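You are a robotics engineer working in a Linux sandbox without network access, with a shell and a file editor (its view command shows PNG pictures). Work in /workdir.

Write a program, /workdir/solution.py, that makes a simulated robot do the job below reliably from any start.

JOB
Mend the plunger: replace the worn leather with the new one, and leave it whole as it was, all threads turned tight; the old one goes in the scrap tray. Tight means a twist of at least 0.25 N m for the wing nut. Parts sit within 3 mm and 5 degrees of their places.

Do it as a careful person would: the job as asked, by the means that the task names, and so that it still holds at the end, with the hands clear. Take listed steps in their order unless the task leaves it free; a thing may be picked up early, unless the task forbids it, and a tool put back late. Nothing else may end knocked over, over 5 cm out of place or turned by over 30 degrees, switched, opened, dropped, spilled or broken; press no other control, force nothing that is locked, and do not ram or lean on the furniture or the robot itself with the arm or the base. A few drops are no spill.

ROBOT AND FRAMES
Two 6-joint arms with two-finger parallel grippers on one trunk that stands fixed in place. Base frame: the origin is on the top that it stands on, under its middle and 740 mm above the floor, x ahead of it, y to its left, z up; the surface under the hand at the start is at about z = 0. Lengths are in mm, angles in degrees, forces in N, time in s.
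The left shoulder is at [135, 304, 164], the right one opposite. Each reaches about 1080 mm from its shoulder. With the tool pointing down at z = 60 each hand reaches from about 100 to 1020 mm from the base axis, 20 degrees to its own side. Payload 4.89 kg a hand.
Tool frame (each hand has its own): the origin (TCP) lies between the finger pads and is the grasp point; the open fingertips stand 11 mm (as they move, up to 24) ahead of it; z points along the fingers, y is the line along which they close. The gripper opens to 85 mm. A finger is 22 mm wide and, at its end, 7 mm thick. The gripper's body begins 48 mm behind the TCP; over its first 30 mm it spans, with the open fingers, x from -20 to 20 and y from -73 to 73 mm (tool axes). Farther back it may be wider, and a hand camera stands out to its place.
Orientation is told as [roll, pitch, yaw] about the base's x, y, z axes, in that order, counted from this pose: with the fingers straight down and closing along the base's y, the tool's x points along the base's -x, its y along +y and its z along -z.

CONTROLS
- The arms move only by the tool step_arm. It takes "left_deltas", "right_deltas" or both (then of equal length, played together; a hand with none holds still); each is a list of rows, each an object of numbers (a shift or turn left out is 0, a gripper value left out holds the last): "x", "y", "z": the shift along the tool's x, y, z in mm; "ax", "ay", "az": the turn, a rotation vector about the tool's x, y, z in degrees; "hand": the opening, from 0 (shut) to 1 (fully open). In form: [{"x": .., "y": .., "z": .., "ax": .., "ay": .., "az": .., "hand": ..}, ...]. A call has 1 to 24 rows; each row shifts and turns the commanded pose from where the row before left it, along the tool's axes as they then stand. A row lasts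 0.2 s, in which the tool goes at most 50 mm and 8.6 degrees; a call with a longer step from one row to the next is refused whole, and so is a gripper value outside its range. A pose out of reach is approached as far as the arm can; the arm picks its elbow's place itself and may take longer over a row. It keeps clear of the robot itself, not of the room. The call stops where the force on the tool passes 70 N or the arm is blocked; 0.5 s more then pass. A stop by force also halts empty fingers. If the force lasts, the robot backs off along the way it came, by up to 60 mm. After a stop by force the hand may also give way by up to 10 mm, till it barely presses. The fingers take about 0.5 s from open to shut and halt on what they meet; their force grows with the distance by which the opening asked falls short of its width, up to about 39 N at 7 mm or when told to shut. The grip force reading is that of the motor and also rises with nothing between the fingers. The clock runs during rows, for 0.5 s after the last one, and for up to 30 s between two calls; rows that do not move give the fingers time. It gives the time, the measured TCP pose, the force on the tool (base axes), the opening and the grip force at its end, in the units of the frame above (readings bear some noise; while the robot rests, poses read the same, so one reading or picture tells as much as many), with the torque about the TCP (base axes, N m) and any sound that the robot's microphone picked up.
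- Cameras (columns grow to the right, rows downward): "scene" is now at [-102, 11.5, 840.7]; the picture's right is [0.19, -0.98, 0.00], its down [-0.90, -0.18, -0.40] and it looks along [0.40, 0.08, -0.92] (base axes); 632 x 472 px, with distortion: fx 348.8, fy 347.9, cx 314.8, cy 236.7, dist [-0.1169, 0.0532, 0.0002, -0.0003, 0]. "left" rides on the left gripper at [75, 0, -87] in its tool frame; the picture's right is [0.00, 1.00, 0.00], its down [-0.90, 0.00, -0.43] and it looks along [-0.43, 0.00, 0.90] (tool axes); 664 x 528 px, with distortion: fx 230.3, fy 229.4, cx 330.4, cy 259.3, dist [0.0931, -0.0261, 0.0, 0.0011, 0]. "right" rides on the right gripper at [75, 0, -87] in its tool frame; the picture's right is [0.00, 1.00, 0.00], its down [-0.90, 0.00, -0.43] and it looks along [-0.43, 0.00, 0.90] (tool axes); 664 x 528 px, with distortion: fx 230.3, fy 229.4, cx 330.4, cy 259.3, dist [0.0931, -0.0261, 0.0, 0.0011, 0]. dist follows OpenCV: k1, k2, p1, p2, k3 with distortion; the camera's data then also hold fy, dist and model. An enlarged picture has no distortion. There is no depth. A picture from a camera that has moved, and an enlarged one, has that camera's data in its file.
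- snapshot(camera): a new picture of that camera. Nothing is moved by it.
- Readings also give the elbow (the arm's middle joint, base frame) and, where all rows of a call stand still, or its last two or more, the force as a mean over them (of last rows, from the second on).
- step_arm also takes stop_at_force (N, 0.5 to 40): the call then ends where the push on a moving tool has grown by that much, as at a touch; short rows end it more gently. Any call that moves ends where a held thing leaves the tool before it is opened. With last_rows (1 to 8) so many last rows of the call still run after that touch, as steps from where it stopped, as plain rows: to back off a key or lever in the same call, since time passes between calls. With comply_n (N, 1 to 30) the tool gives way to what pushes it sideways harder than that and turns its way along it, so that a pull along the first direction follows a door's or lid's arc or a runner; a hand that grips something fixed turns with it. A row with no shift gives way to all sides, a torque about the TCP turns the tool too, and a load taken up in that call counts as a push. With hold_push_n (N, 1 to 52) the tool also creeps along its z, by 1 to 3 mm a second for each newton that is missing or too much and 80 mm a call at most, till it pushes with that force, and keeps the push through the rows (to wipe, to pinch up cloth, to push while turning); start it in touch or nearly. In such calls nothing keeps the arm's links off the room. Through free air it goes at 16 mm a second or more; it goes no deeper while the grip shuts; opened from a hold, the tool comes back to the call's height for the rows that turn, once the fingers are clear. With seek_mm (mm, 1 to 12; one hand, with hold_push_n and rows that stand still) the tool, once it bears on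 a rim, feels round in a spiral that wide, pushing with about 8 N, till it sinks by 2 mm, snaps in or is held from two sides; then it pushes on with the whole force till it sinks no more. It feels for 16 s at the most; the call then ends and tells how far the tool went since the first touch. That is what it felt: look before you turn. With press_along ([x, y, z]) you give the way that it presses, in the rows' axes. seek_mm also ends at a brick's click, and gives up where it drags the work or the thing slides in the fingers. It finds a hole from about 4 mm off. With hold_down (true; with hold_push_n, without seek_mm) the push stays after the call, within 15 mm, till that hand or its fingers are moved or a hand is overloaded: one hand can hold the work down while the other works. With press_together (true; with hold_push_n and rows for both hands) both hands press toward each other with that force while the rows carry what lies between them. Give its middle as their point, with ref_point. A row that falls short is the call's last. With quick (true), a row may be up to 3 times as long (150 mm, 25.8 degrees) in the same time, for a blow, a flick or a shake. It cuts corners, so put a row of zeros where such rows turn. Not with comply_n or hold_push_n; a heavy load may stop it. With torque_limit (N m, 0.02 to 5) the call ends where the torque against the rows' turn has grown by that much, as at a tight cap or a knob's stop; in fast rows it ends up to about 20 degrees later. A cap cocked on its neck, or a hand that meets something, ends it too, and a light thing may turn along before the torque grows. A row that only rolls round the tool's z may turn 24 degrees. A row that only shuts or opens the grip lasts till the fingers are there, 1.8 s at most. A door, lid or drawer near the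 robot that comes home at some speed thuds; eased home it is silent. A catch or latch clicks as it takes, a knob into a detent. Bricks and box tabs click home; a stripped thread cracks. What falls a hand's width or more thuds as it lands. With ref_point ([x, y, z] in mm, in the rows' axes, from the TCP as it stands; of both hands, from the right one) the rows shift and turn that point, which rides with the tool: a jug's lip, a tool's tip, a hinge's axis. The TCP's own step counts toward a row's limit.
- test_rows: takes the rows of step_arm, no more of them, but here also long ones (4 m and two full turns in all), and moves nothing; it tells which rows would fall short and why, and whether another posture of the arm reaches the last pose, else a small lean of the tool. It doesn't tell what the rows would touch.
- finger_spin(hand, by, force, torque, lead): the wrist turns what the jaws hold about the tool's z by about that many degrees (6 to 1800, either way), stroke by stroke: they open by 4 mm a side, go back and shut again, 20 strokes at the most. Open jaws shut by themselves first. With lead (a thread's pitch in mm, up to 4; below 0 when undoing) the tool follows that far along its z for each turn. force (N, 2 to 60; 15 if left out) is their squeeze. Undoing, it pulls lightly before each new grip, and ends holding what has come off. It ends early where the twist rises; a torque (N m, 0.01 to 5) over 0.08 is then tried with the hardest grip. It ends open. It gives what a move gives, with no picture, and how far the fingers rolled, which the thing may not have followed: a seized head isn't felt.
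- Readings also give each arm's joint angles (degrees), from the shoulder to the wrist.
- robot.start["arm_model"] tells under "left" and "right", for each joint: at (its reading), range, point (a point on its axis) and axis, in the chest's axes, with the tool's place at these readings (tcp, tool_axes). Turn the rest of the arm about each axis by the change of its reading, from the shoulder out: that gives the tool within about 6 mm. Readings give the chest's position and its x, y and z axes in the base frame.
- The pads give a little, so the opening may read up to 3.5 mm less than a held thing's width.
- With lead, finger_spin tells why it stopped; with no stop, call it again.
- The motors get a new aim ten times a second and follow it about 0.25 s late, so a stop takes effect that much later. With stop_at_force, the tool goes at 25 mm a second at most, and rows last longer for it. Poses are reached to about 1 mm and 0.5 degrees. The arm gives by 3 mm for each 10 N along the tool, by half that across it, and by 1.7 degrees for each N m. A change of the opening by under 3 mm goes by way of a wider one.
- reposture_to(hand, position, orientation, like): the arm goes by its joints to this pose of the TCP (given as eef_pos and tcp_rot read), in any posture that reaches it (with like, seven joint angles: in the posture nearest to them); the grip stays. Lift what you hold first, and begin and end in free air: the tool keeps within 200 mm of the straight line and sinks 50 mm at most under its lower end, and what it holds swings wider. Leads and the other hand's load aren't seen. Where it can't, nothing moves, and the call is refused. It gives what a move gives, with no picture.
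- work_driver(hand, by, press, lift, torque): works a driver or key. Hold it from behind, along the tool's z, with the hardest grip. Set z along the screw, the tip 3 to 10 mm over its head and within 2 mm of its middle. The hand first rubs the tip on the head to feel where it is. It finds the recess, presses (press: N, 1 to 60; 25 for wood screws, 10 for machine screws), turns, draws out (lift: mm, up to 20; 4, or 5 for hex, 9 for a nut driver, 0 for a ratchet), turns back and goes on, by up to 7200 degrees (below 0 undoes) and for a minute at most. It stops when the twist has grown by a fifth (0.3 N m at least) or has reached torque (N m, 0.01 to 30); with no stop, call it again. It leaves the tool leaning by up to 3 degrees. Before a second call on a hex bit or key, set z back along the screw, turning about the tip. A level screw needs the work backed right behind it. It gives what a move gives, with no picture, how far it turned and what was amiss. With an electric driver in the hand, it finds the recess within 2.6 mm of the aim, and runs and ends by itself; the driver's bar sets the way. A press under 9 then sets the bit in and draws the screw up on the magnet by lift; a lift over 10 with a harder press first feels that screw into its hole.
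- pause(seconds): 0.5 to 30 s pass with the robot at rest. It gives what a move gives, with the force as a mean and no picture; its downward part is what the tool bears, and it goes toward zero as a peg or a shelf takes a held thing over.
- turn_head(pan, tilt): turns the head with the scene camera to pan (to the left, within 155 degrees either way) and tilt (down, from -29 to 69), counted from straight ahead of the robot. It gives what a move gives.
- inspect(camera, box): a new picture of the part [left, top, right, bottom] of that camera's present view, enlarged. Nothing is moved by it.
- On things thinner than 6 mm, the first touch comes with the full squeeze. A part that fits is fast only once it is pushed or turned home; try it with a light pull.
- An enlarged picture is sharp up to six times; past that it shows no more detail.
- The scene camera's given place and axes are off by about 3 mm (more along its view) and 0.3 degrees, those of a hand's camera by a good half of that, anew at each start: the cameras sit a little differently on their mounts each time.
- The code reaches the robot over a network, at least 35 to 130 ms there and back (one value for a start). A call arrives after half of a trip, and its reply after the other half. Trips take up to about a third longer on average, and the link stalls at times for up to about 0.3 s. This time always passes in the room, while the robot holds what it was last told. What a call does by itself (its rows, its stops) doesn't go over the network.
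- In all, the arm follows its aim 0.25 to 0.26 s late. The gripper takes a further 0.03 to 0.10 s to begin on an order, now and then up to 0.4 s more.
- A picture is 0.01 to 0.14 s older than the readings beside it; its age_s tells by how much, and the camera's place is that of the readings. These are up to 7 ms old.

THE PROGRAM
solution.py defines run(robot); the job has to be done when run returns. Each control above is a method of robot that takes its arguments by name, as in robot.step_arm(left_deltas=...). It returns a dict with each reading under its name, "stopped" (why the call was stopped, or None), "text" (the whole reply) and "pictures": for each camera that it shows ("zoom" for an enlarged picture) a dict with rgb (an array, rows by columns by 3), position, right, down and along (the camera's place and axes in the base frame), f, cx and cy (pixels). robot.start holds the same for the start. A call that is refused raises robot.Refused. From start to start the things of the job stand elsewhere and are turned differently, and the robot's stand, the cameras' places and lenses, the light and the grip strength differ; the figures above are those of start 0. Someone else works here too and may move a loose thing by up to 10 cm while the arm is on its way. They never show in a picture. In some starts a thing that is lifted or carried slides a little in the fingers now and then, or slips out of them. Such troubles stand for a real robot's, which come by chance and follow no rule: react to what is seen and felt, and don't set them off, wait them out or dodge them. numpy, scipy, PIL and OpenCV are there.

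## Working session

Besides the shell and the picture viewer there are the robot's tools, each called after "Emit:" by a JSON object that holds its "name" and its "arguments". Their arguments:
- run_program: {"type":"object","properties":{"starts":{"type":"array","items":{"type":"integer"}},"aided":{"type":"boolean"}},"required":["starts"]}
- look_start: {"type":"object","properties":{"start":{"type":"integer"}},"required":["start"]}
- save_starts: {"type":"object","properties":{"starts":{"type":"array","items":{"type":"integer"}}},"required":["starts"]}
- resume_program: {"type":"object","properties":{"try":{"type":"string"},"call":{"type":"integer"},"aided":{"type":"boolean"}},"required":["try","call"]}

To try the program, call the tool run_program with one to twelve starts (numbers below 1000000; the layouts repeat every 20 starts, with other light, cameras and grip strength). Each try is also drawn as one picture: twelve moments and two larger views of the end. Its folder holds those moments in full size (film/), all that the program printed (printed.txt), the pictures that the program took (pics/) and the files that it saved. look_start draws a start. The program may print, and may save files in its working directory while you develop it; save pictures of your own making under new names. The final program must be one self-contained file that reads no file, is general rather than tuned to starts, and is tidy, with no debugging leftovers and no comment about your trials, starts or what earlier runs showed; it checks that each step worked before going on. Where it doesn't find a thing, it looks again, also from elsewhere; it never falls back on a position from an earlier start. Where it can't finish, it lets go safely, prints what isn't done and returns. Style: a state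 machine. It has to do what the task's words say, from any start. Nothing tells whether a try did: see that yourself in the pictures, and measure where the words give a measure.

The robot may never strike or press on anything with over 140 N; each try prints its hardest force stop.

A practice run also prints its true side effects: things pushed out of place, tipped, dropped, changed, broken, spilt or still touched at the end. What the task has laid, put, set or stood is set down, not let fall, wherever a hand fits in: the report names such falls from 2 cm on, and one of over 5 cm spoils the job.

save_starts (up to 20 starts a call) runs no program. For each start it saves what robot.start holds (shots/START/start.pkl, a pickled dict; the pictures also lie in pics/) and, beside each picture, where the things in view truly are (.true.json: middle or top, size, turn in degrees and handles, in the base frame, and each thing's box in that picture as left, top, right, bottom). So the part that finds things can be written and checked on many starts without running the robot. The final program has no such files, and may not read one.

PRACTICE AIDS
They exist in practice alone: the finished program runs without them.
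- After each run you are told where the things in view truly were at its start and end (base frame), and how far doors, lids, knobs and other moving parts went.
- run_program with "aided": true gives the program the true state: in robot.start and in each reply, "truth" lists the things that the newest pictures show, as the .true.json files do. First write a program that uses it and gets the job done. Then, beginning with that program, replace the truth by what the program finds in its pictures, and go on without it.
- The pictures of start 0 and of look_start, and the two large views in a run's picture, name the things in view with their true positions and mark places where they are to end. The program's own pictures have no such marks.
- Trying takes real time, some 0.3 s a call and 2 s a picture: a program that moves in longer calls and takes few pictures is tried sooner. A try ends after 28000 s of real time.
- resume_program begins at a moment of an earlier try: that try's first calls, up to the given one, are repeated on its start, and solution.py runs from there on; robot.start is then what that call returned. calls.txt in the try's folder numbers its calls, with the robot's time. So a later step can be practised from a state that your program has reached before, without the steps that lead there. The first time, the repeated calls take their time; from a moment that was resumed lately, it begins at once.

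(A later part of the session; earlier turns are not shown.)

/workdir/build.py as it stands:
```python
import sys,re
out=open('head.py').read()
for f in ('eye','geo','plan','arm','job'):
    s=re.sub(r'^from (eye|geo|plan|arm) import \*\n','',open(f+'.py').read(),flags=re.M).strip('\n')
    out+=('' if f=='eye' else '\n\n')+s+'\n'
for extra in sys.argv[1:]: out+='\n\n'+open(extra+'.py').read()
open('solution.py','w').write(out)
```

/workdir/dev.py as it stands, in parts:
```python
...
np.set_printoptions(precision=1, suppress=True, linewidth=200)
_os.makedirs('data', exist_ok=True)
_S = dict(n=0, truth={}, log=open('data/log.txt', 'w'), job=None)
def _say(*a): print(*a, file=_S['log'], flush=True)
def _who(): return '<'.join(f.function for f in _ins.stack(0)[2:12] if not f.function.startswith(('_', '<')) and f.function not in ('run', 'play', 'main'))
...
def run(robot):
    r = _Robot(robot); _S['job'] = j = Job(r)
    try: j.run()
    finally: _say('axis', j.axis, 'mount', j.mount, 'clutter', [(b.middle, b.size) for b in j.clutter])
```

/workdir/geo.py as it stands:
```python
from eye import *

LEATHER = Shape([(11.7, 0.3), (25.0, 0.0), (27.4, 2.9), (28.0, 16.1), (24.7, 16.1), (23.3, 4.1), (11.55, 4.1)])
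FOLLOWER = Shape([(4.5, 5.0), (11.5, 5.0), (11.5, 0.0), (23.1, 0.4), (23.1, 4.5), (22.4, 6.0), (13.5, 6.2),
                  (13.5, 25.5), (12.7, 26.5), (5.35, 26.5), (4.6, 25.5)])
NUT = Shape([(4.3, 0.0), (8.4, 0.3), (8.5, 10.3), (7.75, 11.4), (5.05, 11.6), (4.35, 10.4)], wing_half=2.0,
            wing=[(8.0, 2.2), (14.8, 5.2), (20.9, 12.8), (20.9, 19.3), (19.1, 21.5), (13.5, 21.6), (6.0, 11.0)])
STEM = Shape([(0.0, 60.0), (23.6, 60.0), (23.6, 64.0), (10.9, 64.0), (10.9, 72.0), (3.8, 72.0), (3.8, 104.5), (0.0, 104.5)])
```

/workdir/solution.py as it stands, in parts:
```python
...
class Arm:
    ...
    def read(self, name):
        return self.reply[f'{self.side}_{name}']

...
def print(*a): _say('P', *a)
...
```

```bash
cd /workdir; cat head.py arm.py job.py
```

```text
"""Mend the plunger: nut off, follower off, worn leather to the tray, new leather on, follower on, nut tight.

The right hand does the work and the left is parked. Things are first found by colour in a view from above, then
measured by fitting the edges of their shapes to enlarged pictures of the hand's camera. Lengths are in mm.
"""
from plan import *


class Trouble(Exception):
    """A step did not work."""


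class Slipped(Trouble):
    """What the fingers held is gone."""


def wrap(angle, period=360.0):
    return (angle + period / 2) % period - period / 2


def upright(yaw):
    return tool_axes([0.0, 0.0, yaw])


STILL = [{}]


class Arm:
    """One arm. `line`, `spin` and `fingers` write rows onward from the aim, and `play` runs them."""

    def __init__(self, robot, side):
        self.robot, self.side, self.reply = robot, side, robot.start
        self.base = np.add(robot.start['arm_model'][side]['point'][0], robot.start['chest position'])[:2]
        away = self.pos[:2] - self.base
        self.offset = np.linalg.norm(away) * np.sin(np.arctan2(away[1], away[0]) - np.radians(self.read('joint angles')[0]))
        self.sync()

    def read(self, name):
        return self.reply[f'{self.side}_{name}']

    @property
    def pos(self):
        return np.array(self.read('eef_pos'), float)

    @property
    def axes(self):
        return tool_axes(self.read('tcp_rot'))

    @property
    def opening(self):
        return self.read('opening')

    def sync(self):
        """Take the measured pose as the aim. The yaw counts on past half a turn, as the wrist does."""
        joints = self.read('joint angles')
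        rough = joints[0] - joints[6]
        self.aim, self.aim_axes, self.yaw = self.pos, self.axes, rough + wrap(self.read('tcp_rot')[2] - rough)

    def yaw_range(self, place):
        """The yaws that the right wrist allows over a place."""
        away = place[:2] - self.base
        middle = np.degrees(np.arctan2(away[1], away[0]) - np.arcsin(np.clip(self.offset / np.linalg.norm(away), -1, 1)))
        return middle - 170, middle + 170

    def line(self, pos, axes=None, step=45.0):
        """Rows along a straight line."""
        pos, axes = np.array(pos, float), self.aim_axes if axes is None else axes
        turn = Rotation.from_matrix(self.aim_axes.T @ axes).as_rotvec(degrees=True)
        count = int(max(1, np.ceil(np.linalg.norm(pos - self.aim) / step), np.ceil(np.linalg.norm(turn) / 7.5)))
        rows = []
        for i in range(count):
            shift = (pos - self.aim) @ self.aim_axes @ turned(turn * i / count)
            rows.append(dict(zip(('x', 'y', 'z', 'ax', 'ay', 'az'), (np.r_[shift, turn] / count).tolist())))
        self.yaw += wrap(np.degrees(np.arctan2(-axes[0, 1], axes[1, 1])) - self.yaw)
        self.aim, self.aim_axes = pos, axes
        return rows

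    def to_height(self, z, step=45.0):
        return self.line([*self.aim[:2], z], step=step)

    def spin(self, by, pitch=0.0):
        """Rows that roll the tool anticlockwise, seen from above, following a thread of this pitch."""
        count = int(np.ceil(abs(by) / 23.0))
        rise = pitch * by / 360
        self.aim, self.aim_axes = self.aim - rise * self.aim_axes[:, 2], self.aim_axes @ turned(-by * UP)
        self.yaw += by
        return [{'az': float(-by / count), 'z': float(-rise / count)} for _ in range(count)]

    @staticmethod
    def fingers(opening):
        return [{'hand': float(min(opening, 85.0) / 85.0)}]

    def play(self, rows, **options):
        """Run the rows, and tell whether a touch or twist that was asked for ended them."""
        for first in range(0, len(rows), 24):
            try:
                self.reply = self.robot.step_arm(**{f'{self.side}_deltas': rows[first:first + 24]}, **options)
            except self.robot.Refused as refusal:
                self.sync()
                raise Trouble(f'a move was refused: {refusal}')
            stopped = self.reply['stopped'] or ('the place is out of reach' if 'short' in self.reply['text'] else None)
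            if stopped or 'hold_push_n' in options:
                self.sync()
            if stopped and 'left the tool' in stopped:
                raise Slipped('the part slipped out of the fingers')
            if stopped and 'asked' not in stopped and 'seek_mm' not in options:
                raise Trouble(stopped)
            if stopped:
                return True
        self.trim(sum(abs(row.get(key, 0.0)) for row in rows for key in 'xyz'))
        return False

    def trim(self, travel):
        """Keep the aim from drifting off the arm. A long move lands less exactly, so it counts for less."""
        if travel > 0 and np.linalg.norm(self.read('wrist_force')) < 2.5:
            self.aim = self.aim + (self.pos - self.aim) * (0.45 if travel < 15 else 0.15)

    def settle(self, pos, within, rows=(), **options):
        """End the rows at a place, and take out the error that is left."""
        if self.play([*rows, *self.line(pos), *STILL], **options):
            return True
        for _ in range(6):
            if np.linalg.norm((pos - self.pos) * [1, 1, 0.6]) < within:
                break
            if self.play(self.line(pos), **options):
                return True
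        return False
from arm import *
from geo import *

TRAVEL = 160.0      # TCP height at which whatever the fingers hold clears the stud
HOVER = 40.0        # height over the grip from which a part is measured
STUD_TOP = 104.5
BOSS_TOP = 72.0
TRAY_FLOOR = 4.0
PITCH = 1.25
WING_GAPE = 53.0    # opening at which the fingers swing round the nut's wings
TIGHT = 0.6         # N m, well over the 0.25 asked for
SURE = 0.55         # agreement from which a close look counts as a find
VIEWPOINTS = [(340.0, 50.0, 420.0), (440.0, -150.0, 420.0), (440.0, 250.0, 420.0), (250.0, 50.0, 420.0)]
LEVEL = [2.0, 2.0, 0.0, 0.0, 0.0, 8.0]
LOOSE = [3.0, 3.0, 3.0, 3.0, 3.0, 8.0]


class Part:
    """A loose part: how high it sits on the plunger, how it is gripped, and where it was last seen."""

    def __init__(self, name, shape, seat, grip, width):
        self.name, self.shape, self.seat = name, shape, seat
        self.grip, self.width, self.gape = grip, width, width + 18.0
        self.body, self.lost = None, False

    def guesses(self, origin):
        return [Body(self.shape, origin).spun(yaw) for yaw in (range(0, 180, 8) if self.shape is NUT else [0])]


def hand_points(opening):
    """Points on the underside of the hand and its camera, in tool axes."""
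    side, tip = opening / 2, fingertip(opening)
    half = [(x, y, z) for x in (-11, 0, 11) for y, z in ((side, tip), (side + 7, tip), (side + 20, -3), (side + 31, -25))]
    half += [(x, y, -48) for x in (-20, 20) for y in (0, 20, 40, side + 31)]
    half += [(45 * np.cos(a), 45 * np.sin(a), -78) for a in np.linspace(0, np.pi, 7)]
    half += [(x, y, -62) for x in (55, 80, 105) for y in (0, 25)]
    return np.vstack([half, np.multiply(half, [1, -1, 1])])


class Job:
    """The state machine. Each state does one step, checks it, and returns the next state."""

    def __init__(self, robot):
        self.robot, self.arm = robot, Arm(robot, 'right')
        self.nut = Part('wing nut', NUT, 94.5, 26.4, 16.4)
        self.follower = Part('follower', FOLLOWER, 68.0, 37.8, 26.5)
        self.worn = Part('worn leather', LEATHER, 64.0, 22.0, 55.6)
        self.new = Part('new leather', LEATHER, 64.0, 22.0, 55.6)
        self.parts = [self.nut, self.follower, self.worn, self.new]
        self.mount = np.zeros(3)
        self.axis = self.plate = self.tray = self.leaflet = self.wood = self.holding = self.gripped = None
        self.clutter = [Block((0.0, 0.0), 900.0, radius=55.0)]
        self.clutter += [Block(Arm(robot, side).base, 260.0, radius=85.0) for side in ('left', 'right')]
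        self.tightened = False

    def run(self):
        state, failures = self.park, {}
        while state is not None:
            try:
                state = state()
            except Trouble as trouble:
                print(f'{state.__name__}: {trouble}')
                failures[state] = failures.get(state, 0) + 1
                if failures[state] > 5:
                    self.give_up(state)
                    return
                self.recover()
        print('The plunger is mended and the worn leather lies in the scrap tray.')

    # States

    def park(self):
        """Swing the left arm out of the way, high over the table."""
        left = Arm(self.robot, 'left')
        away = left.pos[:2] - left.base
        rows = left.to_height(430.0)
        for angle in np.linspace(np.degrees(np.arctan2(away[1], away[0])), 135.0, 10)[1:]:
            rows += left.line([*(left.base + 430.0 * heading(angle)), 430.0])
        left.play(rows)
        return self.survey

    def survey(self):
        """Find the plunger, the tray, the new leather and what stands in the way."""
        for viewpoint in VIEWPOINTS:
            view = self.overview(viewpoint)
            plan = Plan(view)
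            self.wood = plan.wood
            self.leaflet = self.leaflet or plan.leaflet()
            self.tray = self.tray or Plan(view, 14.0).tray()
            for patch in plan.patches(plan.blue, 2500):
                if self.plate is None and np.allclose(patch.size, (108, 78), atol=25) and self.in_front(patch.middle):
                    self.worn.body = self.pick_out(self.worn, [*patch.middle, self.worn.seat])
                    self.plate = self.worn.body and Block(self.worn.body.origin, 16.0, (110, 80), patch.yaw)
            for patch in plan.patches(plan.yellow, 700):
                if self.new.body is None and patch.size[0] < 110 and self.in_front(patch.middle):
                    self.new.body = self.pick_out(self.new, [*patch.middle, 0.0])
            if self.plate and self.tray and self.new.body:
                known = [self.plate, self.tray, Block(self.new.body.origin, 0.0, radius=28.0), self.leaflet or self.tray]
                apart = np.min([block.gap(plan.places) for block in known], axis=0) > 22
                self.clutter += [patch for patch in plan.patches(plan.foreign & apart, 400) if patch.size[0] < 300]
                return self.calibrate
        raise Trouble('the plunger, the tray and the new leather are not all in sight')

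    def calibrate(self):
        """Look at the plunger from four sides, which gives both its axis and the camera's true seat."""
        arm, rough = self.arm, self.worn.body.origin
        self.mount, views, places = np.zeros(3), [], []
        arm.play(arm.line([*rough[:2], max(arm.aim[2], 170.0)]))
        for yaw in arm.yaw_range(rough)[1] - 35 - np.arange(4) * 90:
            arm.play(arm.spin(yaw - arm.yaw) + arm.line([*rough[:2], 170.0], upright(yaw)) + STILL * 2)
            views.append(self.look(rough + 22 * UP, 52))
            places.append(search(views[-1], self.worn.guesses(rough), (12, 12, 0), LEVEL)[0].origin)
        middle = np.mean(places, axis=0)
        self.mount += CAMERA_AXES @ np.mean([(middle - place) @ view.tool for view, place in zip(views, places)], axis=0)
        for view in views:
            view.remount(self.mount)
        stack = [self.worn, self.follower, self.nut]
        for part in stack:
            part.body = Body(part.shape, [*middle[:2], part.seat])
        self.nut.body = max(self.nut.guesses(self.nut.body.origin),
                            key=lambda body: sum(agreement(view, body, blur=0.6)[0] for view in views))
        bodies = [part.body for part in stack]
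        adjust(views, bodies, [LEVEL] * 3, self.mount, others=[Body(STEM, [*middle[:2], 0.0])])
        if min(np.mean([agreement(view, body, bodies)[0] for view in views]) for body in bodies) < 0.45:
            raise Trouble('the plunger does not look as expected')
        self.axis = np.mean([body.origin[:2] for body in bodies], axis=0)
        return self.unscrew

    def unscrew(self):
        """Undo the nut by half turns, trying after each whether it lifts off."""
        arm, nut = self.arm, self.nut
        self.find(nut)
        if not self.on_stud(nut):
            return self.lay_nut
        for _ in range(24):
            low, high = arm.yaw_range(self.axis)
            self.grip_nut(low + (nut.body.yaw - low) % 180)
            self.turn_nut(min(180.0, high - arm.yaw))
            if self.comes_free():
                return self.lay_nut
        raise Trouble('the nut does not come off')

    def lay_nut(self):
        if self.holding is not self.nut:
            self.find(self.nut)
            if self.on_stud(self.nut):
                return self.unscrew
        self.lay_aside(self.nut)
        return self.lay_follower

    def lay_follower(self):
        self.lay_aside(self.follower)
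        return self.scrap_worn

    def scrap_worn(self):
        """Set the worn leather down in the middle of the tray, watching the tray on the way down."""
        arm, worn = self.arm, self.worn
        if self.holding is not worn:
            self.find(worn, self.best_yaw(worn, [*self.tray.middle, TRAY_FLOOR])[0])
            if self.in_tray(worn):
                return self.review if self.tightened else self.fit_leather
            self.grip(worn)
        for _ in range(6):
            aimed = self.tray.middle
            self.carry(aimed, self.best_yaw(worn, [*aimed, TRAY_FLOOR])[0])
            if self.tray_is_at(aimed):
                arm.play(arm.to_height(worn.grip + 50.0) + STILL * 3)
                if self.tray_is_at(aimed):
                    break
        else:
            raise Trouble('the tray does not stay put')
        arm.play(arm.line([*self.tray.middle, arm.aim[2]]))
        self.set_down(TRAY_FLOOR)
        if not self.in_tray(worn):
            raise Trouble('the worn leather is not in the tray')
        return self.review if self.tightened else self.fit_leather

    def fit_leather(self):
        self.slide_on(self.new, BOSS_TOP)
        return self.fit_follower

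    def fit_follower(self):
        self.slide_on(self.follower, STUD_TOP - 5.0)
        return self.start_nut

    def start_nut(self):
        """Set the nut on the stud and give it a first turn, till a light pull no longer lifts it."""
        arm, nut = self.arm, self.nut
        self.take(nut)
        if self.on_stud(nut) and not self.comes_free():
            return self.run_down
        high = arm.yaw_range(self.axis)[1]
        self.carry(self.axis, high)
        offset = self.line_up(nut, STUD_TOP + 3.0)
        if not arm.play(arm.to_height(arm.aim[2] - 12.0, step=1.0), stop_at_force=4):
            self.check_hold()
            raise Trouble('the nut does not meet the stud')
        rows, pivot = arm.to_height(arm.aim[2] - 1.5), arm.aim + offset
        for _ in range(46):
            turn = turned(-7.2 * UP)
            rows += arm.line(pivot + turn @ (arm.aim - pivot) - UP * PITCH * 7.2 / 360, turn @ arm.aim_axes)
        jammed = arm.play(rows, torque_limit=0.3)
        nut.body = Body(NUT, [*self.axis, min(arm.pos[2] + offset[2], STUD_TOP - 3.0)]).spun(arm.yaw)
< truncated lines 331-454 >
... + 38)
        body, score = search(view, part.guesses(origin), (reach, reach, 0), LEVEL)
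        return body if score > SURE - 0.1 and self.coloured_as(part, view, body) else None

    def measure(self, part, guess, reach):
        """The part's pose from a close look round a guess, or None if it is not there."""
        view = self.look(guess.middle, reach + part.shape.radius + 8)
        others = self.neighbours(part, guess.origin)
        on_stud = np.linalg.norm(guess.origin[:2] - self.axis) < 6
        guesses = [guess.spun(angle) for angle in (range(0, 180, 8) if part is self.nut else [0])]
        body, score = search(view, guesses, (3, 3, 12) if on_stud else (reach, reach, 0), LOOSE, others)
        if score < SURE or not self.coloured_as(part, view, body):
            return None
        if on_stud and part is self.nut and body.tilt < 6:
            body = Body(NUT, [*self.axis, body.origin[2]]).spun(body.yaw)
            adjust([view], [body], [[0, 0, 3, 0, 0, 8]], others=others)
        floor = TRAY_FLOOR if self.tray.gap(body.origin) < -10 else 0.0
        if body.tilt < 6 and abs(body.origin[2] - floor) < 3.5:
            body = Body(part.shape, view.on_plane(view.project(body.origin), floor)).spun(body.yaw)
            adjust([view], [body], [LEVEL], others=others)
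        return body

    def find(self, part, yaw=None):
        """Bring the open hand over a part, wherever it is, and measure it. `yaw` is the yaw preferred."""
        if not part.lost and self.close_in(part, part.body, yaw):
            return
        if not any(self.close_in(part, guess, yaw) for guess in self.hunt(part)):
            raise Trouble(f'the {part.name} is nowhere to be seen')

    def close_in(self, part, guess, preferred):
        """Hover over a guess and measure there till two looks running agree. Tells whether the part is there."""
        steady = False
        for _ in range(6):
            yaw, room = self.best_yaw(part, guess.origin, guess.yaw, preferred)
            self.fly(guess.origin, guess.origin[2] + part.grip + HOVER if room > 0 else TRAVEL, yaw, part.gape)
            body = self.measure(part, guess, 12.0)
            part.lost = body is None
            if part.lost:
                return False
            part.body = body
            if steady and np.linalg.norm(body.origin[:2] - guess.origin[:2]) < 1.5 or self.on_stud(part):
                return True
            steady, guess, preferred = np.linalg.norm(body.origin[:2] - guess.origin[:2]) < 15, body, None
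        return False

    def confirm(self, part, body):
        """Take a part's place from a look at it, or search for the part if that look missed it."""
        part.body, part.lost = body or part.body, body is None
        if part.lost:
            self.find(part)

    def hunt(self, part):
        """Yield guesses at a part that is not where it was: on the stud, then ever wider over the table."""
        last = part.body.origin[:2]
        if np.linalg.norm(last - self.axis) < 100:
            yield Body(part.shape, [*self.axis, part.seat + 4.0])
        tiles = sorted(last + grid(110.0, 440, 440, 0)[:, :2], key=lambda tile: np.linalg.norm(tile - last))
        tiles = [tile for tile in tiles if 20 < tile[0] < 700 and -480 < tile[1] < 560 and self.in_front(tile, -60)]
        for count, yaw in ((9, 0.0), (9, 150.0), (len(tiles), 0.0)):
            for tile in tiles[:count]:
                viewpoint = np.clip(last if count == 9 else tile, [220, -330], [420, 270])
                if np.linalg.norm(self.arm.aim[:2] - viewpoint) > 90 or abs(self.arm.yaw - yaw) > 20 or self.arm.aim[2] < 300:
                    self.fly(viewpoint, 320.0, yaw, 85)
                body = self.pick_out(part, [*tile, 0.0], 60.0)
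                if body and self.in_front(body.origin):
                    yield body

    def in_hand(self, part):
        """The held part's pose, which may have slid since it was gripped."""
        arm = self.arm
        frame = upright(arm.yaw) @ upright(0.0)
        guess = Body(part.shape, arm.pos + arm.axes @ self.gripped).spun(arm.yaw)
        view = self.look(guess.middle, part.shape.radius + 14)
        guesses = [guess.spun(angle) for angle in (range(-24, 25, 8) if part is self.nut else [0])]
        body, score = search(view, guesses, (7, 0, 10), [3.0, 0.3, 3.0, 1.0, 3.0, 8.0], frame=frame)
        if score < SURE - 0.1:
            raise Trouble(f'the {part.name} cannot be made out in the fingers')
        if part is self.nut and np.linalg.norm(body.origin[:2] - guess.origin[:2]) < 1.3:
            body.origin[:2] = (body.origin[:2] + 2 * guess.origin[:2]) / 3
        return body

    def tray_is_at(self, place):
        """Look for the tray past the held leather, from higher up if it does not show."""
        self.check_hold()
        tray = Plan(self.look(), 14.0, self.wood).tray()
        for viewpoint in VIEWPOINTS:
            if tray is None:
                self.arm.play(self.arm.to_height(viewpoint[2]) + self.arm.line(viewpoint) + STILL)
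                tray = Plan(self.look(), 14.0, self.wood).tray()
        if tray is None:
            raise Trouble('the tray is nowhere to be seen')
        self.tray = tray
        return np.linalg.norm(tray.middle - place) < 10

    def in_front(self, place, margin=0.0):
        return self.leaflet is None or self.leaflet.gap(place) > margin

    def on_stud(self, part):
        place = self.arm.pos - part.grip * UP if part is self.holding else part.body.origin
        return np.linalg.norm(place[:2] - self.axis) < 9 and 50 < place[2] < STUD_TOP + 4

    def seated(self, part, within):
        return self.on_stud(part) and abs(part.body.origin[2] - part.seat) < within and part.body.tilt < 1.5 * within

    def in_tray(self, part):
        return self.tray.gap(part.body.origin) < -28 and part.body.origin[2] < TRAY_FLOOR + 4 and part.body.tilt < 10

    # Room for the hand

    def obstacles(self, part):
        blocks = [*self.clutter, self.plate, Block(self.axis, 66.0, radius=25.0), Block(self.axis, STUD_TOP, radius=5.0)]
        for yaw, length, width in ((0, 150, 120), (180, 150, 120), (90, 120, 150), (270, 120, 150)):
            yaw += self.tray.yaw
            blocks.append(Block(self.tray.middle + (length / 2 - 3) * heading(yaw), 22.0, (6, width), yaw))
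        for other in self.parts:
            if other is not part and not other.lost:
                blocks.append(Block(other.body.middle, other.body.middle[2] + other.shape.height / 2, radius=other.shape.radius))
        return blocks + ([self.leaflet] if self.leaflet else [])

    def best_yaw(self, part, origin, wings=None, near=None):
        """The yaw with room for the hand to grip a part at this place and the least turning, and that room (mm)."""
        low, high = self.arm.yaw_range(np.array(origin))
        near = self.arm.yaw if near is None else near
        yaws = [np.clip(near, low, high), *np.arange(low, high, 10.0)]
        if part is self.nut and wings is not None:
            yaws = np.arange(low + (wings - low) % 180, high, 180.0)
        blocks, hand = self.obstacles(part), hand_points(part.gape)

        def room(yaw):
            points = origin + part.grip * UP + hand @ upright(yaw).T
            return min(np.maximum(block.gap(points), 3 * (points[:, 2] - block.height)).min() for block in blocks)

        yaw = max(yaws, key=lambda yaw: min(room(yaw), 20.0) - abs(yaw - near) / 100)
        return yaw, room(yaw)

    def free_spot(self, part):
        """A bare place on the table, near the plunger and well away from everything else."""
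        blocks = [*self.obstacles(part), self.tray]
        spots = [self.axis + distance * heading(angle) for distance in (115, 130, 150, 175) for angle in range(0, 360, 10)]
        spots = [spot for spot in spots if spot[0] > 110]

        def merit(spot):
            gap = min(block.gap(spot) - (50 if block.height > 110 else 0) for block in blocks)
            return min(gap, 75.0) - 0.3 * np.linalg.norm(spot - self.axis)

        return max(spots, key=merit)

    # Moving

    def fly(self, place, z, yaw, opening=None):
        """Bring the upright hand to a height over a place, by way of the travel height unless it is a small step."""
        arm = self.arm
        low, high = arm.yaw_range(place)
        yaw, rows = np.clip(yaw, low, high), []
        if opening is not None and abs(opening - arm.opening) > 4:
            rows += arm.fingers(opening)
        if np.linalg.norm(place[:2] - arm.aim[:2]) > 15 or abs(yaw - arm.yaw) > 20:
            rows += arm.to_height(TRAVEL) if arm.aim[2] < TRAVEL else []
            rows += arm.spin(np.clip(arm.yaw, low, high) - arm.yaw)
            rows += arm.line([*place[:2], max(TRAVEL, z)]) + arm.spin(yaw - arm.yaw)
        arm.play(rows + arm.line([*place[:2], z], upright(yaw)) + STILL * 2)

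    def take(self, part, yaw=None):
        """Grip a part, wherever it is."""
        if self.holding is not part:
            self.find(part, yaw)
            self.grip(part)

    def grip(self, part):
        """Grip the part that the hand hovers over."""
        arm, body = self.arm, part.body
        yaw, room = self.best_yaw(part, body.origin, body.yaw)
        if room < 1:
            raise Trouble(f'there is no room to grip the {part.name}')
        goal = body.origin + part.grip * UP
        if abs(yaw - arm.yaw) > 10:
            self.fly(goal, arm.aim[2], yaw)
        if arm.settle(goal, 0.9, arm.line([*goal[:2], arm.aim[2]], upright(yaw)), stop_at_force=8):
            raise Trouble(f'the fingers met something on the way to the {part.name}')
        self.close_on(part)
        self.gripped = (body.origin - arm.pos) @ arm.axes * [1, 0, 1]

    def close_on(self, part):
        self.arm.play(self.arm.fingers(0))
        self.holding = part
        if abs(self.arm.opening - part.width) > 3.5:
            self.let_go()
            raise Trouble(f'the fingers did not close on the {part.name}')

    def check_hold(self):
        if abs(self.arm.opening - self.holding.width) > 5:
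            raise Slipped(f'the {self.holding.name} slipped out of the fingers')

    def let_go(self):
        """Open the fingers and rise. The part is taken to be under them."""
        arm, part = self.arm, self.holding
        self.holding, part.body = None, Body(part.shape, arm.pos - part.grip * UP).spun(arm.yaw)
        arm.play(arm.fingers(part.gape) + arm.to_height(arm.aim[2] + HOVER) + STILL)

    def comes_free(self):
        """Pull lightly on the held part, and tell whether it follows."""
        arm = self.arm
        height, before = arm.aim[2], arm.pos[2]
        arm.play(arm.to_height(height + 3.5) + STILL * 3)
        self.check_hold()
        if arm.read('wrist_force')[2] > -3.5 and arm.pos[2] > before + 1.5:
            return True
        arm.play(arm.to_height(height))
        return False

    def carry(self, place, yaw):
        """Lift the held part, gently while it is on the stud, and bring it over a place."""
        arm, part = self.arm, self.holding
        if self.on_stud(part) and arm.play(arm.to_height(STUD_TOP + part.grip + 5), stop_at_force=15):
            raise Trouble(f'the {part.name} catches on the stud')
        self.check_hold()
        self.fly(place, TRAVEL, yaw)
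        self.check_hold()

    def set_down(self, floor):
        """Lower the held part till it touches, let go, and see that it stands there."""
        arm, part = self.arm, self.holding
        rest = floor + part.grip
        arm.play(arm.to_height(rest + 28))
        self.check_hold()
        touched = arm.play(arm.to_height(rest + 8, step=5.0) + arm.to_height(rest - 8, step=2.0), stop_at_force=3)
        self.check_hold()
        if not touched or arm.pos[2] > rest + 14:
            raise Trouble(f'the {part.name} did not touch down where it should')
        self.let_go()
        part.body.origin[2] = floor
        self.confirm(part, self.measure(part, part.body, 10.0))

    def lay_aside(self, part):
        spot = self.free_spot(part)
        self.take(part, self.best_yaw(part, [*spot, 0.0])[0])
        self.carry(spot, self.best_yaw(part, [*spot, 0.0])[0])
        self.set_down(0.0)

    def line_up(self, part, z):
        """Hold the part level with its underside at a height on the plunger's axis. Gives its offset from the TCP."""
        arm = self.arm
        body = self.in_hand(part)
        righting = turned(np.degrees(np.cross(body.axes[:, 2], UP)) * (body.tilt > 2.0))
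        offset = righting @ (body.origin - arm.pos)
        goal = [*self.axis, z] - offset
        if arm.settle(goal, 0.5, arm.line([*goal[:2], arm.aim[2]], righting @ arm.aim_axes), stop_at_force=6):
            raise Trouble(f'the {part.name} met the plunger too early')
        self.check_hold()
        return offset

    def slide_on(self, part, catch):
        """Put a part over the stud and down on its seat; `catch` is the height at which its hole must line up."""
        arm = self.arm
        self.take(part)
        self.carry(self.axis, arm.yaw)
        offset = self.line_up(part, catch + 3.0)
        bottom = part.seat - offset[2]
        for seek in (None, 2, 4):
            if seek:
                arm.play(STILL * 2, hold_push_n=8, seek_mm=seek)
            if arm.pos[2] > bottom + 1.0:
                arm.play(arm.to_height(bottom - 4.0, step=2.5), stop_at_force=5)
            self.check_hold()
            if arm.pos[2] < bottom + 2.0:
                break
        if arm.pos[2] > part.seat + 12.0 - offset[2]:
            raise Trouble(f'the {part.name} does not go over the stud')
        self.let_go()
        self.confirm(part, self.measure(part, Body(part.shape, [*self.axis, part.seat]), 3.0))
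        if not self.seated(part, 1.8):
            raise Trouble(f'the {part.name} is not down on its seat')

    def grip_nut(self, yaw):
        """Grip the nut on the stud by its hub, with the wings between the fingers."""
        arm, nut = self.arm, self.nut
        self.holding = None
        rows = arm.fingers(WING_GAPE) + arm.spin(yaw - arm.yaw)
        goal = np.array([*self.axis, nut.body.origin[2] + nut.grip])
        if arm.aim[2] > goal[2] + 5:
            arm.play(rows + arm.line([*self.axis, arm.aim[2]], upright(yaw)))
            if arm.settle(goal, 0.9, stop_at_force=8):
                raise Trouble('the fingers met something on the way to the nut')
        else:
            arm.play(rows + arm.line(goal, upright(yaw)))
        self.close_on(nut)
        self.gripped = nut.grip * UP

    def turn_nut(self, by, **options):
        """Turn the held nut on its thread, and tell whether the twist ended the turn."""
        arm, nut = self.arm, self.nut
        before = arm.yaw
        stopped = arm.play(arm.spin(by, PITCH), **options)
        nut.body = Body(NUT, nut.body.origin + UP * PITCH * (arm.yaw - before) / 360).spun(arm.yaw)
        return stopped


def run(robot):
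    Job(robot).run()
```

```bash
cd /workdir; sed -n 185,325p job.py
```

```text
    def start_nut(self):
        """Set the nut on the stud and give it a first turn, till a light pull no longer lifts it."""
        arm, nut = self.arm, self.nut
        self.take(nut)
        if self.on_stud(nut) and not self.comes_free():
            return self.run_down
        high = arm.yaw_range(self.axis)[1]
        self.carry(self.axis, high)
        offset = self.line_up(nut, STUD_TOP + 3.0)
        if not arm.play(arm.to_height(arm.aim[2] - 12.0, step=1.0), stop_at_force=4):
            self.check_hold()
            raise Trouble('the nut does not meet the stud')
        rows, pivot = arm.to_height(arm.aim[2] - 1.5), arm.aim + offset
        for _ in range(46):
            turn = turned(-7.2 * UP)
            rows += arm.line(pivot + turn @ (arm.aim - pivot) - UP * PITCH * 7.2 / 360, turn @ arm.aim_axes)
        jammed = arm.play(rows, torque_limit=0.3)
        nut.body = Body(NUT, [*self.axis, min(arm.pos[2] + offset[2], STUD_TOP - 3.0)]).spun(arm.yaw)
        if jammed:
            self.turn_nut(high - arm.yaw)
        if self.comes_free() or jammed:
            raise Trouble('the thread did not take')
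        return self.run_down

    def run_down(self):
        """Screw the nut down by half turns, till it bears on the follower."""
        arm, nut = self.arm, self.nut
        for _ in range(24):
            low, high = arm.yaw_range(self.axis)
            self.grip_nut(high - (high - nut.body.yaw) % 180)
            if self.turn_nut(max(-180.0, low - arm.yaw), torque_limit=0.25) or nut.body.origin[2] < nut.seat - 3.0:
                self.let_go()
                self.find(nut)
                if self.on_stud(nut) and nut.body.origin[2] < nut.seat + 2.5:
                    return self.tighten
                if not self.on_stud(nut):
                    return self.start_nut
        raise Trouble('the nut does not run down')

    def tighten(self):
        """Turn on in small steps till the wrist, at rest, reads the twist wanted."""
        arm, nut = self.arm, self.nut
        for _ in range(4):
            self.find(nut)
            low, high = arm.yaw_range(self.axis)
            self.grip_nut(high - (high - nut.body.yaw) % 180)
            twists = [0.0, 0.0]
            while arm.yaw > low + 7:
                arm.play(arm.spin(-7.0) + STILL * 3)
                twists.append(arm.read('wrist_torque')[2])
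                if min(twists[-2:]) > TIGHT - 0.1 and np.mean(twists[-2:]) > TIGHT:
                    self.let_go()
                    self.tightened = True
                    return self.review
            self.let_go()
        raise Trouble('the nut does not come tight')

    def review(self):
        """Look over the plunger and the tray once more, and leave the hand high above them."""
        arm = self.arm
        self.fly(self.axis, 150.0, 0.0)
        for part in (self.new, self.follower, self.nut):
            part.body = self.measure(part, part.body, 3.0) or part.body
            if not self.seated(part, 3.0):
                raise Trouble(f'the {part.name} is not in its place')
        self.fly(self.tray.middle, 280.0, 0.0)
        self.tray = Plan(self.look(), 14.0).tray() or self.tray
        self.confirm(self.worn, self.pick_out(self.worn, [*self.tray.middle, TRAY_FLOOR], 45.0))
        arm.play(arm.to_height(300.0))
        return None if self.in_tray(self.worn) else self.scrap_worn

    # Troubles

    def recover(self):
        """Get the hand clear, with the part still in it unless that is lost or held by the thread."""
        arm = self.arm
        for _ in range(3):
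            part = self.holding
            try:
                arm.play(STILL * 5)
                if part:
                    self.check_hold()
                    if self.on_stud(part) and not self.comes_free():
                        self.let_go()
                arm.play(arm.to_height(max(arm.aim[2], TRAVEL)))
                return
            except Slipped:
                if part:
                    self.let_go()
                    part.lost = True
            except Trouble as trouble:
                print(f'recover: {trouble}')

    def give_up(self, state):
        self.recover()
        try:
            if self.holding:
                self.lay_aside(self.holding)
        except Trouble as trouble:
            print(f'give_up: {trouble}')
            self.recover()
        steps = [self.park, self.survey, self.calibrate, self.unscrew, self.lay_nut, self.lay_follower, self.scrap_worn,
                 self.fit_leather, self.fit_follower, self.start_nut, self.run_down, self.tighten, self.review]
        print('Not done:', ', '.join(step.__name__.replace('_', ' ') for step in steps[steps.index(state):]))

    # Seeing

    def look(self, point=None, radius=None):
        """A picture of the right hand's camera: its whole view, or enlarged round a point."""
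        arm, lens = self.arm, self.robot.start['pictures']['right']
        size = np.array(lens['rgb'].shape[1::-1])
        middle = half = size / 2
        if point is not None:
            seen = CAMERA_AXES @ ((point - arm.pos) @ arm.axes - CAMERA_SEAT)
            half = half * np.clip(lens['f'] * radius / seen[2] / half[1], 1 / 6, 1)
            middle = np.clip(lens['f'] * seen[:2] / seen[2] + [lens['cx'], lens['cy']], half, size - half)
        box = np.round(np.r_[middle - half, middle + half]).astype(int).tolist()
        return View(self.robot.inspect(camera='right', box=box)['pictures']['zoom'], arm.pos, arm.axes, arm.opening, self.mount)

    def overview(self, viewpoint):
        arm = self.arm
        arm.play(arm.to_height(viewpoint[2]) + arm.spin(-arm.yaw) + arm.line(viewpoint, upright(0.0)) + arm.fingers(85) + STILL)
        return self.look()

    def neighbours(self, part, place):
        """The bodies that may hide some of a part at this place."""
        bodies = [other.body for other in self.parts if other is not part and other is not self.holding and other.body]
        bodies += [] if self.axis is None else [Body(STEM, [*self.axis, 0.0])]
        return [body for body in bodies if np.linalg.norm(body.origin[:2] - place[:2]) < 60]

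    def coloured_as(self, part, view, body):
        """Whether a fitted leather is the one wanted: the new one is bright tan, the worn one dark."""
        if part.shape is not LEATHER:
            return True
        rim = body.origin + np.array([[*(26.3 * heading(angle)), 16.1] for angle in range(0, 360, 6)]) @ body.axes.T
        red, _, blue = np.median(sample(view.colour, view.project(rim)), axis=0)
        return (2 * red - blue > 5.45) == (part is self.new)

    def pick_out(self, part, origin, reach=15.0):
        """The part standing near a place, seen from where the hand is, or None."""
```

```bash
cd /workdir; cat eye.py geo.py; cat ed.py
```

```text
import cv2
import numpy as np
from scipy.spatial.transform import Rotation

UP = np.array([0.0, 0.0, 1.0])
CAMERA_SEAT = np.array([75.0, 0.0, -87.5])
CAMERA_AXES = np.array([[0.0, 1.0, 0.0], [-0.9028, 0.0, -0.4301], [-0.4301, 0.0, 0.9028]])


def unit(v):
    return v / (np.linalg.norm(v, axis=-1, keepdims=True) + 1e-12)


def turned(vector):
    """Rotation matrix of a rotation vector in degrees."""
    return Rotation.from_rotvec(vector, degrees=True).as_matrix()


def tool_axes(rpy):
    return Rotation.from_euler('xyz', rpy, degrees=True).as_matrix() @ np.diag([-1.0, 1.0, -1.0])


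def fingertip(opening):
    """How far the fingertips stand ahead of the TCP."""
    return 24.0 - 13.0 * (max(opening, 0.0) / 85.0) ** 2.5


def sample(image, pixels):
    """Bilinear look-up of an image at an array of (column, row) pairs."""
    flat = pixels.reshape(-1, 2).astype(np.float32)
    padded = np.resize(flat, (len(flat) // 1024 + 1, 1024, 2))
    values = cv2.remap(image, padded, None, cv2.INTER_LINEAR)
    return values.reshape(padded.shape[0] * 1024, -1)[:len(flat)].reshape(*pixels.shape[:-1], -1)


class Shape:
    """A turned part, from its (radius, height) profile, with a pair of flat wings if it has them."""

    CELL = 0.25

    def __init__(self, profile, wing=None, wing_half=0.0):
        self.profile = np.array(profile, float)
        self.wing = None if wing is None else np.array(wing, float)
        self.wing_half = wing_half
        self.radius, self.height = np.vstack([profile, wing or profile]).max(0)
        self.masks = [self.raster(p) for p in (self.profile, self.wing) if p is not None]

    def raster(self, polygon):
        mask = np.zeros((480, 160), np.uint8)
        cv2.fillPoly(mask, [np.round(polygon / self.CELL + 4).astype(np.int32)], 1)
        return cv2.erode(mask, np.ones((3, 3), np.uint8)) > 0

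    def contains(self, points):
        def within(mask, across):
            rows = np.clip(points[..., 2] / self.CELL + 4.5, 0, mask.shape[0] - 1).astype(int)
            columns = np.clip(across / self.CELL + 4.5, 0, mask.shape[1] - 1).astype(int)
            return mask[rows, columns]

        inside = within(self.masks[0], np.hypot(points[..., 0], points[..., 1]))
        if self.wing is not None:
            inside |= within(self.masks[1], abs(points[..., 0])) & (abs(points[..., 1]) < self.wing_half - 0.3)
        return inside

    def edges(self, eye, spacing):
        """Points and directions of the rims and outlines seen from `eye`, in the part's own axes."""
        points, directions = [], []

        def line(a, b, count=None):
            count = count or int(np.linalg.norm(b - a) / spacing + 0.3)
            along = (np.arange(count)[:, None] + 0.5) / max(count, 1)
            points.append(a + along * (b - a))
            directions.append(np.tile(unit(b - a), (count, 1)))

        for (r, z), (r2, z2) in zip(self.profile, np.roll(self.profile, -1, 0)):
            if r <= 0:
                continue
            a = np.linspace(0, 2 * np.pi, max(10, int(2 * np.pi * r / spacing)), endpoint=False)
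            points.append(np.c_[r * np.cos(a), r * np.sin(a), np.full(len(a), z)])
            directions.append(np.c_[-np.sin(a), np.cos(a), 0 * a])
            if z2 > z + 2 and np.hypot(*eye[:2]) > r:
                for side in (-1, 1):
                    a = np.arctan2(eye[1], eye[0]) + side * np.arccos(r / np.hypot(*eye[:2]))
                    line(np.array([r * np.cos(a), r * np.sin(a), z]), np.array([r2 * np.cos(a), r2 * np.sin(a), z2]))
        for end in (-1, 1) if self.wing is not None else ():
            corners = self.wing[:, [0, 0, 1]] * [end, 0, 1]
            half = np.array([0.0, self.wing_half, 0.0])
            facing = np.cross(np.diff(corners, axis=0), eye - corners[:-1])[:, 1] > 0
            for k, (a, b) in enumerate(zip(corners, corners[1:])):
                line(a - half, b - half)
                line(a + half, b + half)
                if k and facing[k] != facing[k - 1]:
                    line(a - 0.7 * half, a + 0.7 * half, 5)
        return np.vstack(points), np.vstack(directions)


class Body:
    """A shape at a place: `origin` is the middle of its underside."""

    def __init__(self, shape, origin, axes=np.eye(3)):
        self.shape, self.origin, self.axes = shape, np.array(origin, float), np.array(axes, float)

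    @property
    def middle(self):
        return self.origin + self.axes[:, 2] * self.shape.height / 2

    @property
    def yaw(self):
        return np.degrees(np.arctan2(self.axes[1, 0], self.axes[0, 0]))

    @property
    def tilt(self):
        return np.degrees(np.arccos(np.clip(self.axes[2, 2], -1, 1)))

    def spun(self, angle):
        """A copy turned about its own axis."""
        return Body(self.shape, self.origin, self.axes @ turned(angle * UP))

    def contains(self, points):
        return self.shape.contains((points - self.origin) @ self.axes)


class View:
    """An undistorted picture of the hand camera, with the camera's pose and the fingers' place."""

    def __init__(self, picture, tcp, axes, opening, mount):
        self.rgb, self.f = picture['rgb'], picture['f']
        self.middle = np.array([picture['cx'], picture['cy']])
        self.size = np.array(self.rgb.shape[1::-1])
        self.tcp, self.tool, self.opening = tcp, axes, opening
        self.remount(mount)
        self.colour = np.log(self.rgb.astype(np.float32) + 10)
        smooth = cv2.GaussianBlur(self.colour, (0, 0), 1.0)
        self.slopes = [cv2.Sobel(smooth, cv2.CV_32F, *d, ksize=3, scale=1 / 8) for d in ((1, 0), (0, 1))]
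        gx, gy = self.slopes
        power = (gx * gx + gy * gy).sum(2)
        floor = max(3e-4, 6 * float(np.median(power)))
        self.grain = np.dstack([(gx * gx - gy * gy).sum(2), 2 * (gx * gy).sum(2)]) / (power + floor)[..., None]
        self.blurred = {0: self.grain}

    def remount(self, mount):
        """Place the camera on the tool, off its nominal seat by `mount` (mm, in its own axes)."""
        self.axes = CAMERA_AXES @ self.tool.T
        self.eye = self.tcp + self.tool @ CAMERA_SEAT + mount @ self.axes

    def project(self, points):
        seen = (points - self.eye) @ self.axes.T
        return self.f * seen[..., :2] / np.maximum(seen[..., 2:], 1.0) + self.middle

    def on_plane(self, pixels, z):
        rays = np.concatenate([(pixels - self.middle) / self.f, np.ones_like(pixels[..., :1])], -1) @ self.axes
        return self.eye + rays * (z - self.eye[2]) / np.minimum(rays[..., 2:], -1e-3)

    def sees(self, points, bodies=()):
        """Which points lie in the picture, hidden neither by the bodies nor by the fingers."""
        pixels = self.project(points)
        seen = ((pixels > 8) & (pixels < self.size - 9)).all(-1)
        toward = unit(self.eye - points)[:, None]
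        near = points[:, None] + toward * np.r_[0.7:8:0.7, 8:60:1.5][:, None]
        for body in bodies:
            seen &= ~body.contains(near).any(1)
        far = points[:, None] + (self.eye - points)[:, None] * np.linspace(0, 1, 120)[:, None]
        x, y, z = np.moveaxis((far - self.tcp) @ self.tool, -1, 0)
        tip = fingertip(self.opening) + 1
        outer = self.opening / 2 + 8 + 0.9 * (tip - z)
        return seen & ~((abs(x) < 12) & (z < tip) & (abs(y) > self.opening / 2 - 1.2) & (abs(y) < outer)).any(1)

    def outline(self, body, others=(), spacing=1.5):
        """The body's visible edge points in the base frame, and the edges' normals in the picture."""
        points, directions = body.shape.edges((self.eye - body.origin) @ body.axes, spacing)
        points, directions = points @ body.axes.T + body.origin, directions @ body.axes.T
        seen = self.sees(points, [body, *others])
        points, directions = points[seen], directions[seen]
        along = unit(self.project(points + 0.1 * directions) - self.project(points))
        return points, np.c_[-along[:, 1], along[:, 0]]

    def nearest_edges(self, points, normals, reach):
        """How far along its normal each point is from an edge (pixels), and how clear that edge is."""
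        steps = np.arange(-reach - 0.5, reach + 0.6, 0.5)
        pixels = self.project(points)[:, None] + steps[:, None] * normals[:, None]
        slope = sum(sample(s, pixels) * normals[:, None, i:i + 1] for i, s in enumerate(self.slopes))
        strength = np.linalg.norm(slope, axis=-1)
        before, here, after = strength[:, :-2], strength[:, 1:-1], strength[:, 2:]
        peaks = (here >= before) & (here > after)
        merit = peaks * np.sqrt(here) * np.exp(-0.5 * (steps[1:-1] / (0.7 * reach)) ** 2)
        best = np.arange(len(points)), merit.argmax(1)
        before, here, after = before[best], here[best], after[best]
        offset = steps[1:-1][best[1]] + 0.25 * (after - before) / np.maximum(2 * here - before - after, 1e-6) * peaks[best]
        return offset, peaks[best] * here ** 2 / (here ** 2 + 0.03 ** 2)


def adjust(views, bodies, freedoms, mount=None, reaches=(1.6, 1.0, 0.7, 0.5, 0.4, 0.4), others=(), frame=np.eye(3)):
    """Move the bodies, and the camera's mount if one is given, till their edges lie on the pictures' edges.

    A freedom tells how far a body may plausibly be off: three shifts (mm) and three turns (degrees), in `frame`.
    """
    spread = np.r_[np.ravel(freedoms), np.full(3, 0.0 if mount is None else 2.0)]
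    total = np.zeros(len(spread))
    for reach in reaches:
        rows, offsets, weights = [], [], []
        for view in views:
            for i, body in enumerate(bodies):
                points, normals = view.outline(body, [b for b in (*bodies, *others) if b is not body])
                if len(points) == 0:
                    continue
                seen = (points - view.eye) @ view.axes.T
                scale = view.f / seen[:, 2].mean()
                offset, clarity = view.nearest_edges(points, normals, max(2.0, round(reach * scale)))
                pull = np.c_[normals, -(normals * seen[:, :2]).sum(1) / seen[:, 2]] * seen[:, 2].mean() / seen[:, 2:]
                row = np.zeros((len(points), len(spread)))
                push = pull @ view.axes
                row[:, 6 * i:6 * i + 6] = np.c_[push @ frame, np.radians(np.cross(points - body.middle, push)) @ frame]
                row[:, -3:] = -pull
                rows.append(row * spread)
                offsets.append(offset / scale)
                weights.append(clarity)
        if not rows:
            return
        rows, offsets, weights = np.vstack(rows), np.hstack(offsets), np.hstack(weights)
        step = np.zeros(len(spread))
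        for _ in range(6):
            trust = weights / (1 + ((offsets - rows @ step) / (0.4 * reach)) ** 2) / 0.6 ** 2
            step = np.linalg.solve(rows.T * trust @ rows + np.eye(len(spread)), rows.T * trust @ offsets - total)
        total += step
        step *= spread
        for body, change in zip(bodies, step[:-3].reshape(-1, 6)):
            middle, body.axes = body.middle + frame @ change[:3], turned(frame @ change[3:]) @ body.axes
            body.origin += middle - body.middle
        if mount is not None:
            mount += step[-3:]
            for view in views:
                view.remount(mount)


def agreement(view, body, others=(), shifts=np.zeros((1, 3)), blur=0.0, most=400):
    """How well the body's edges agree with the picture's (up to 1), for each shift of the body."""
    points, normals = view.outline(body, others)
    if len(points) < 15:
        return np.zeros(len(shifts))
    keep = np.linspace(0, len(points) - 1, min(most, len(points))).astype(int)
    points, (nx, ny) = points[keep], normals[keep].T
    wanted = np.c_[nx * nx - ny * ny, 2 * nx * ny].astype(np.float32)
    sigma = round(2 * blur * view.f / np.linalg.norm(body.origin - view.eye)) / 2
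    if sigma not in view.blurred:
        view.blurred[sigma] = cv2.GaussianBlur(view.grain, (0, 0), sigma)
    seen = ((points - view.eye) @ view.axes.T).astype(np.float32)
    scores = []
    for part in np.array_split((shifts @ view.axes.T).astype(np.float32), len(shifts) // 4000 + 1):
        moved = seen + part[:, None]
        pixels = moved[..., :2] * (view.f / moved[..., 2:]) + view.middle.astype(np.float32)
        scores.append(np.einsum('spk,pk->s', sample(view.blurred[sigma], pixels), wanted) / len(points))
    return np.hstack(scores)


def grid(step, *reaches):
    """Shifts in steps along x, y and z, out to these reaches."""
    axes = [np.arange(-int(r / step), int(r / step) + 1) * step for r in reaches]
    return np.stack(np.meshgrid(*axes), -1).reshape(-1, 3).astype(float)


def search(view, guesses, reaches, freedom, others=(), frame=np.eye(3), step=1.5, tries=4):
    """The best fit of any of the guessed bodies within the reaches (mm) of its place, and its agreement."""
    shifts = grid(step, *reaches) @ frame.T
    hits = []
    for guess in guesses:
        near = shifts
        if len(shifts) > 3000:
            rough = agreement(view, guess, others, shifts, 0.6 * step, most=30)
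            near = shifts[np.argsort(-rough)[:600]]
        scores = agreement(view, guess, others, near, 0.5 * step, most=160)
        for _ in range(tries):
            top = scores.argmax()
            hits.append((scores[top], Body(guess.shape, guess.origin + near[top], guess.axes)))
            scores[np.linalg.norm(near - near[top], axis=1) < 2.5 * step] = -1
    fits = []
    for _, body in sorted(hits, key=lambda hit: -hit[0])[:tries]:
        adjust([view], [body], [freedom], others=others, frame=frame)
        fits.append((body, float(agreement(view, body, others)[0])))
    body, score = max(fits, key=lambda fit: fit[1])
    if body.shape.wing is not None and body.tilt < 45:
        body = max((body.spun(angle) for angle in range(-24, 25, 3)), key=lambda b: agreement(view, b, others, blur=0.4)[0])
        adjust([view], [body], [freedom], reaches=(0.7, 0.5, 0.4), others=others, frame=frame)
        fits.append((body, float(agreement(view, body, others)[0])))
    return max(fits, key=lambda fit: fit[1])
from eye import *

LEATHER = Shape([(11.7, 0.3), (25.0, 0.0), (27.4, 2.9), (28.0, 16.1), (24.7, 16.1), (23.3, 4.1), (11.55, 4.1)])
FOLLOWER = Shape([(4.5, 5.0), (11.5, 5.0), (11.5, 0.0), (23.1, 0.4), (23.1, 4.5), (22.4, 6.0), (13.5, 6.2),
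                  (13.5, 25.5), (12.7, 26.5), (5.35, 26.5), (4.6, 25.5)])
NUT = Shape([(4.3, 0.0), (8.4, 0.3), (8.5, 10.3), (7.75, 11.4), (5.05, 11.6), (4.35, 10.4)], wing_half=2.0,
            wing=[(8.0, 2.2), (14.8, 5.2), (20.9, 12.8), (20.9, 19.3), (19.1, 21.5), (13.5, 21.6), (6.0, 11.0)])
STEM = Shape([(0.0, 60.0), (23.6, 60.0), (23.6, 64.0), (10.9, 64.0), (10.9, 72.0), (3.8, 72.0), (3.8, 104.5), (0.0, 104.5)])
import re
class F:
    def __init__(s,name): s.name=name; s.s=open(name).read()
    def sub(s,name,new):
        m=re.search(r'^    def %s\(.*?(?=^    def |^    @|^    # |^\ndef |^\nclass |\Z)'%name,s.s,flags=re.S|re.M); assert m,name
        s.s=s.s[:m.start()]+(new.strip('\n')+'\n\n' if new else '')+s.s[m.end():]
        s.s=s.s.replace('\n\n\n\n','\n\n\n')
    def rep(s,a,b):
        assert a in s.s,a
        s.s=s.s.replace(a,b)
    def save(s): open(s.name,'w').write(s.s.rstrip('\n')+'\n')
```

```bash
cd /workdir; python - <<'E'
s=open('dev.py').read()
s=s.replace("def _say(*a): print(*a, file=_S['log'], flush=True)","def _say(*a): _S['log'].write(' '.join(map(str, a)) + '\\n'); _S['log'].flush()")
s=s.replace("""    try: j.run()
    finally:""","""    try: j.run()
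    except Exception as e:
        import traceback; _say(traceback.format_exc()[-3000:]); _bprint('CRASH', repr(e)[:100])
    finally:""")
s=s.replace("_os.makedirs(","_bprint = __builtins__['print'] if isinstance(__builtins__, dict) else __builtins__.print\n_os.makedirs(")
open('dev.py','w').write(s)
E
python build.py; python -c "import solution"; wc solution.py
```

```text
 1119  6431 54984 solution.py
```

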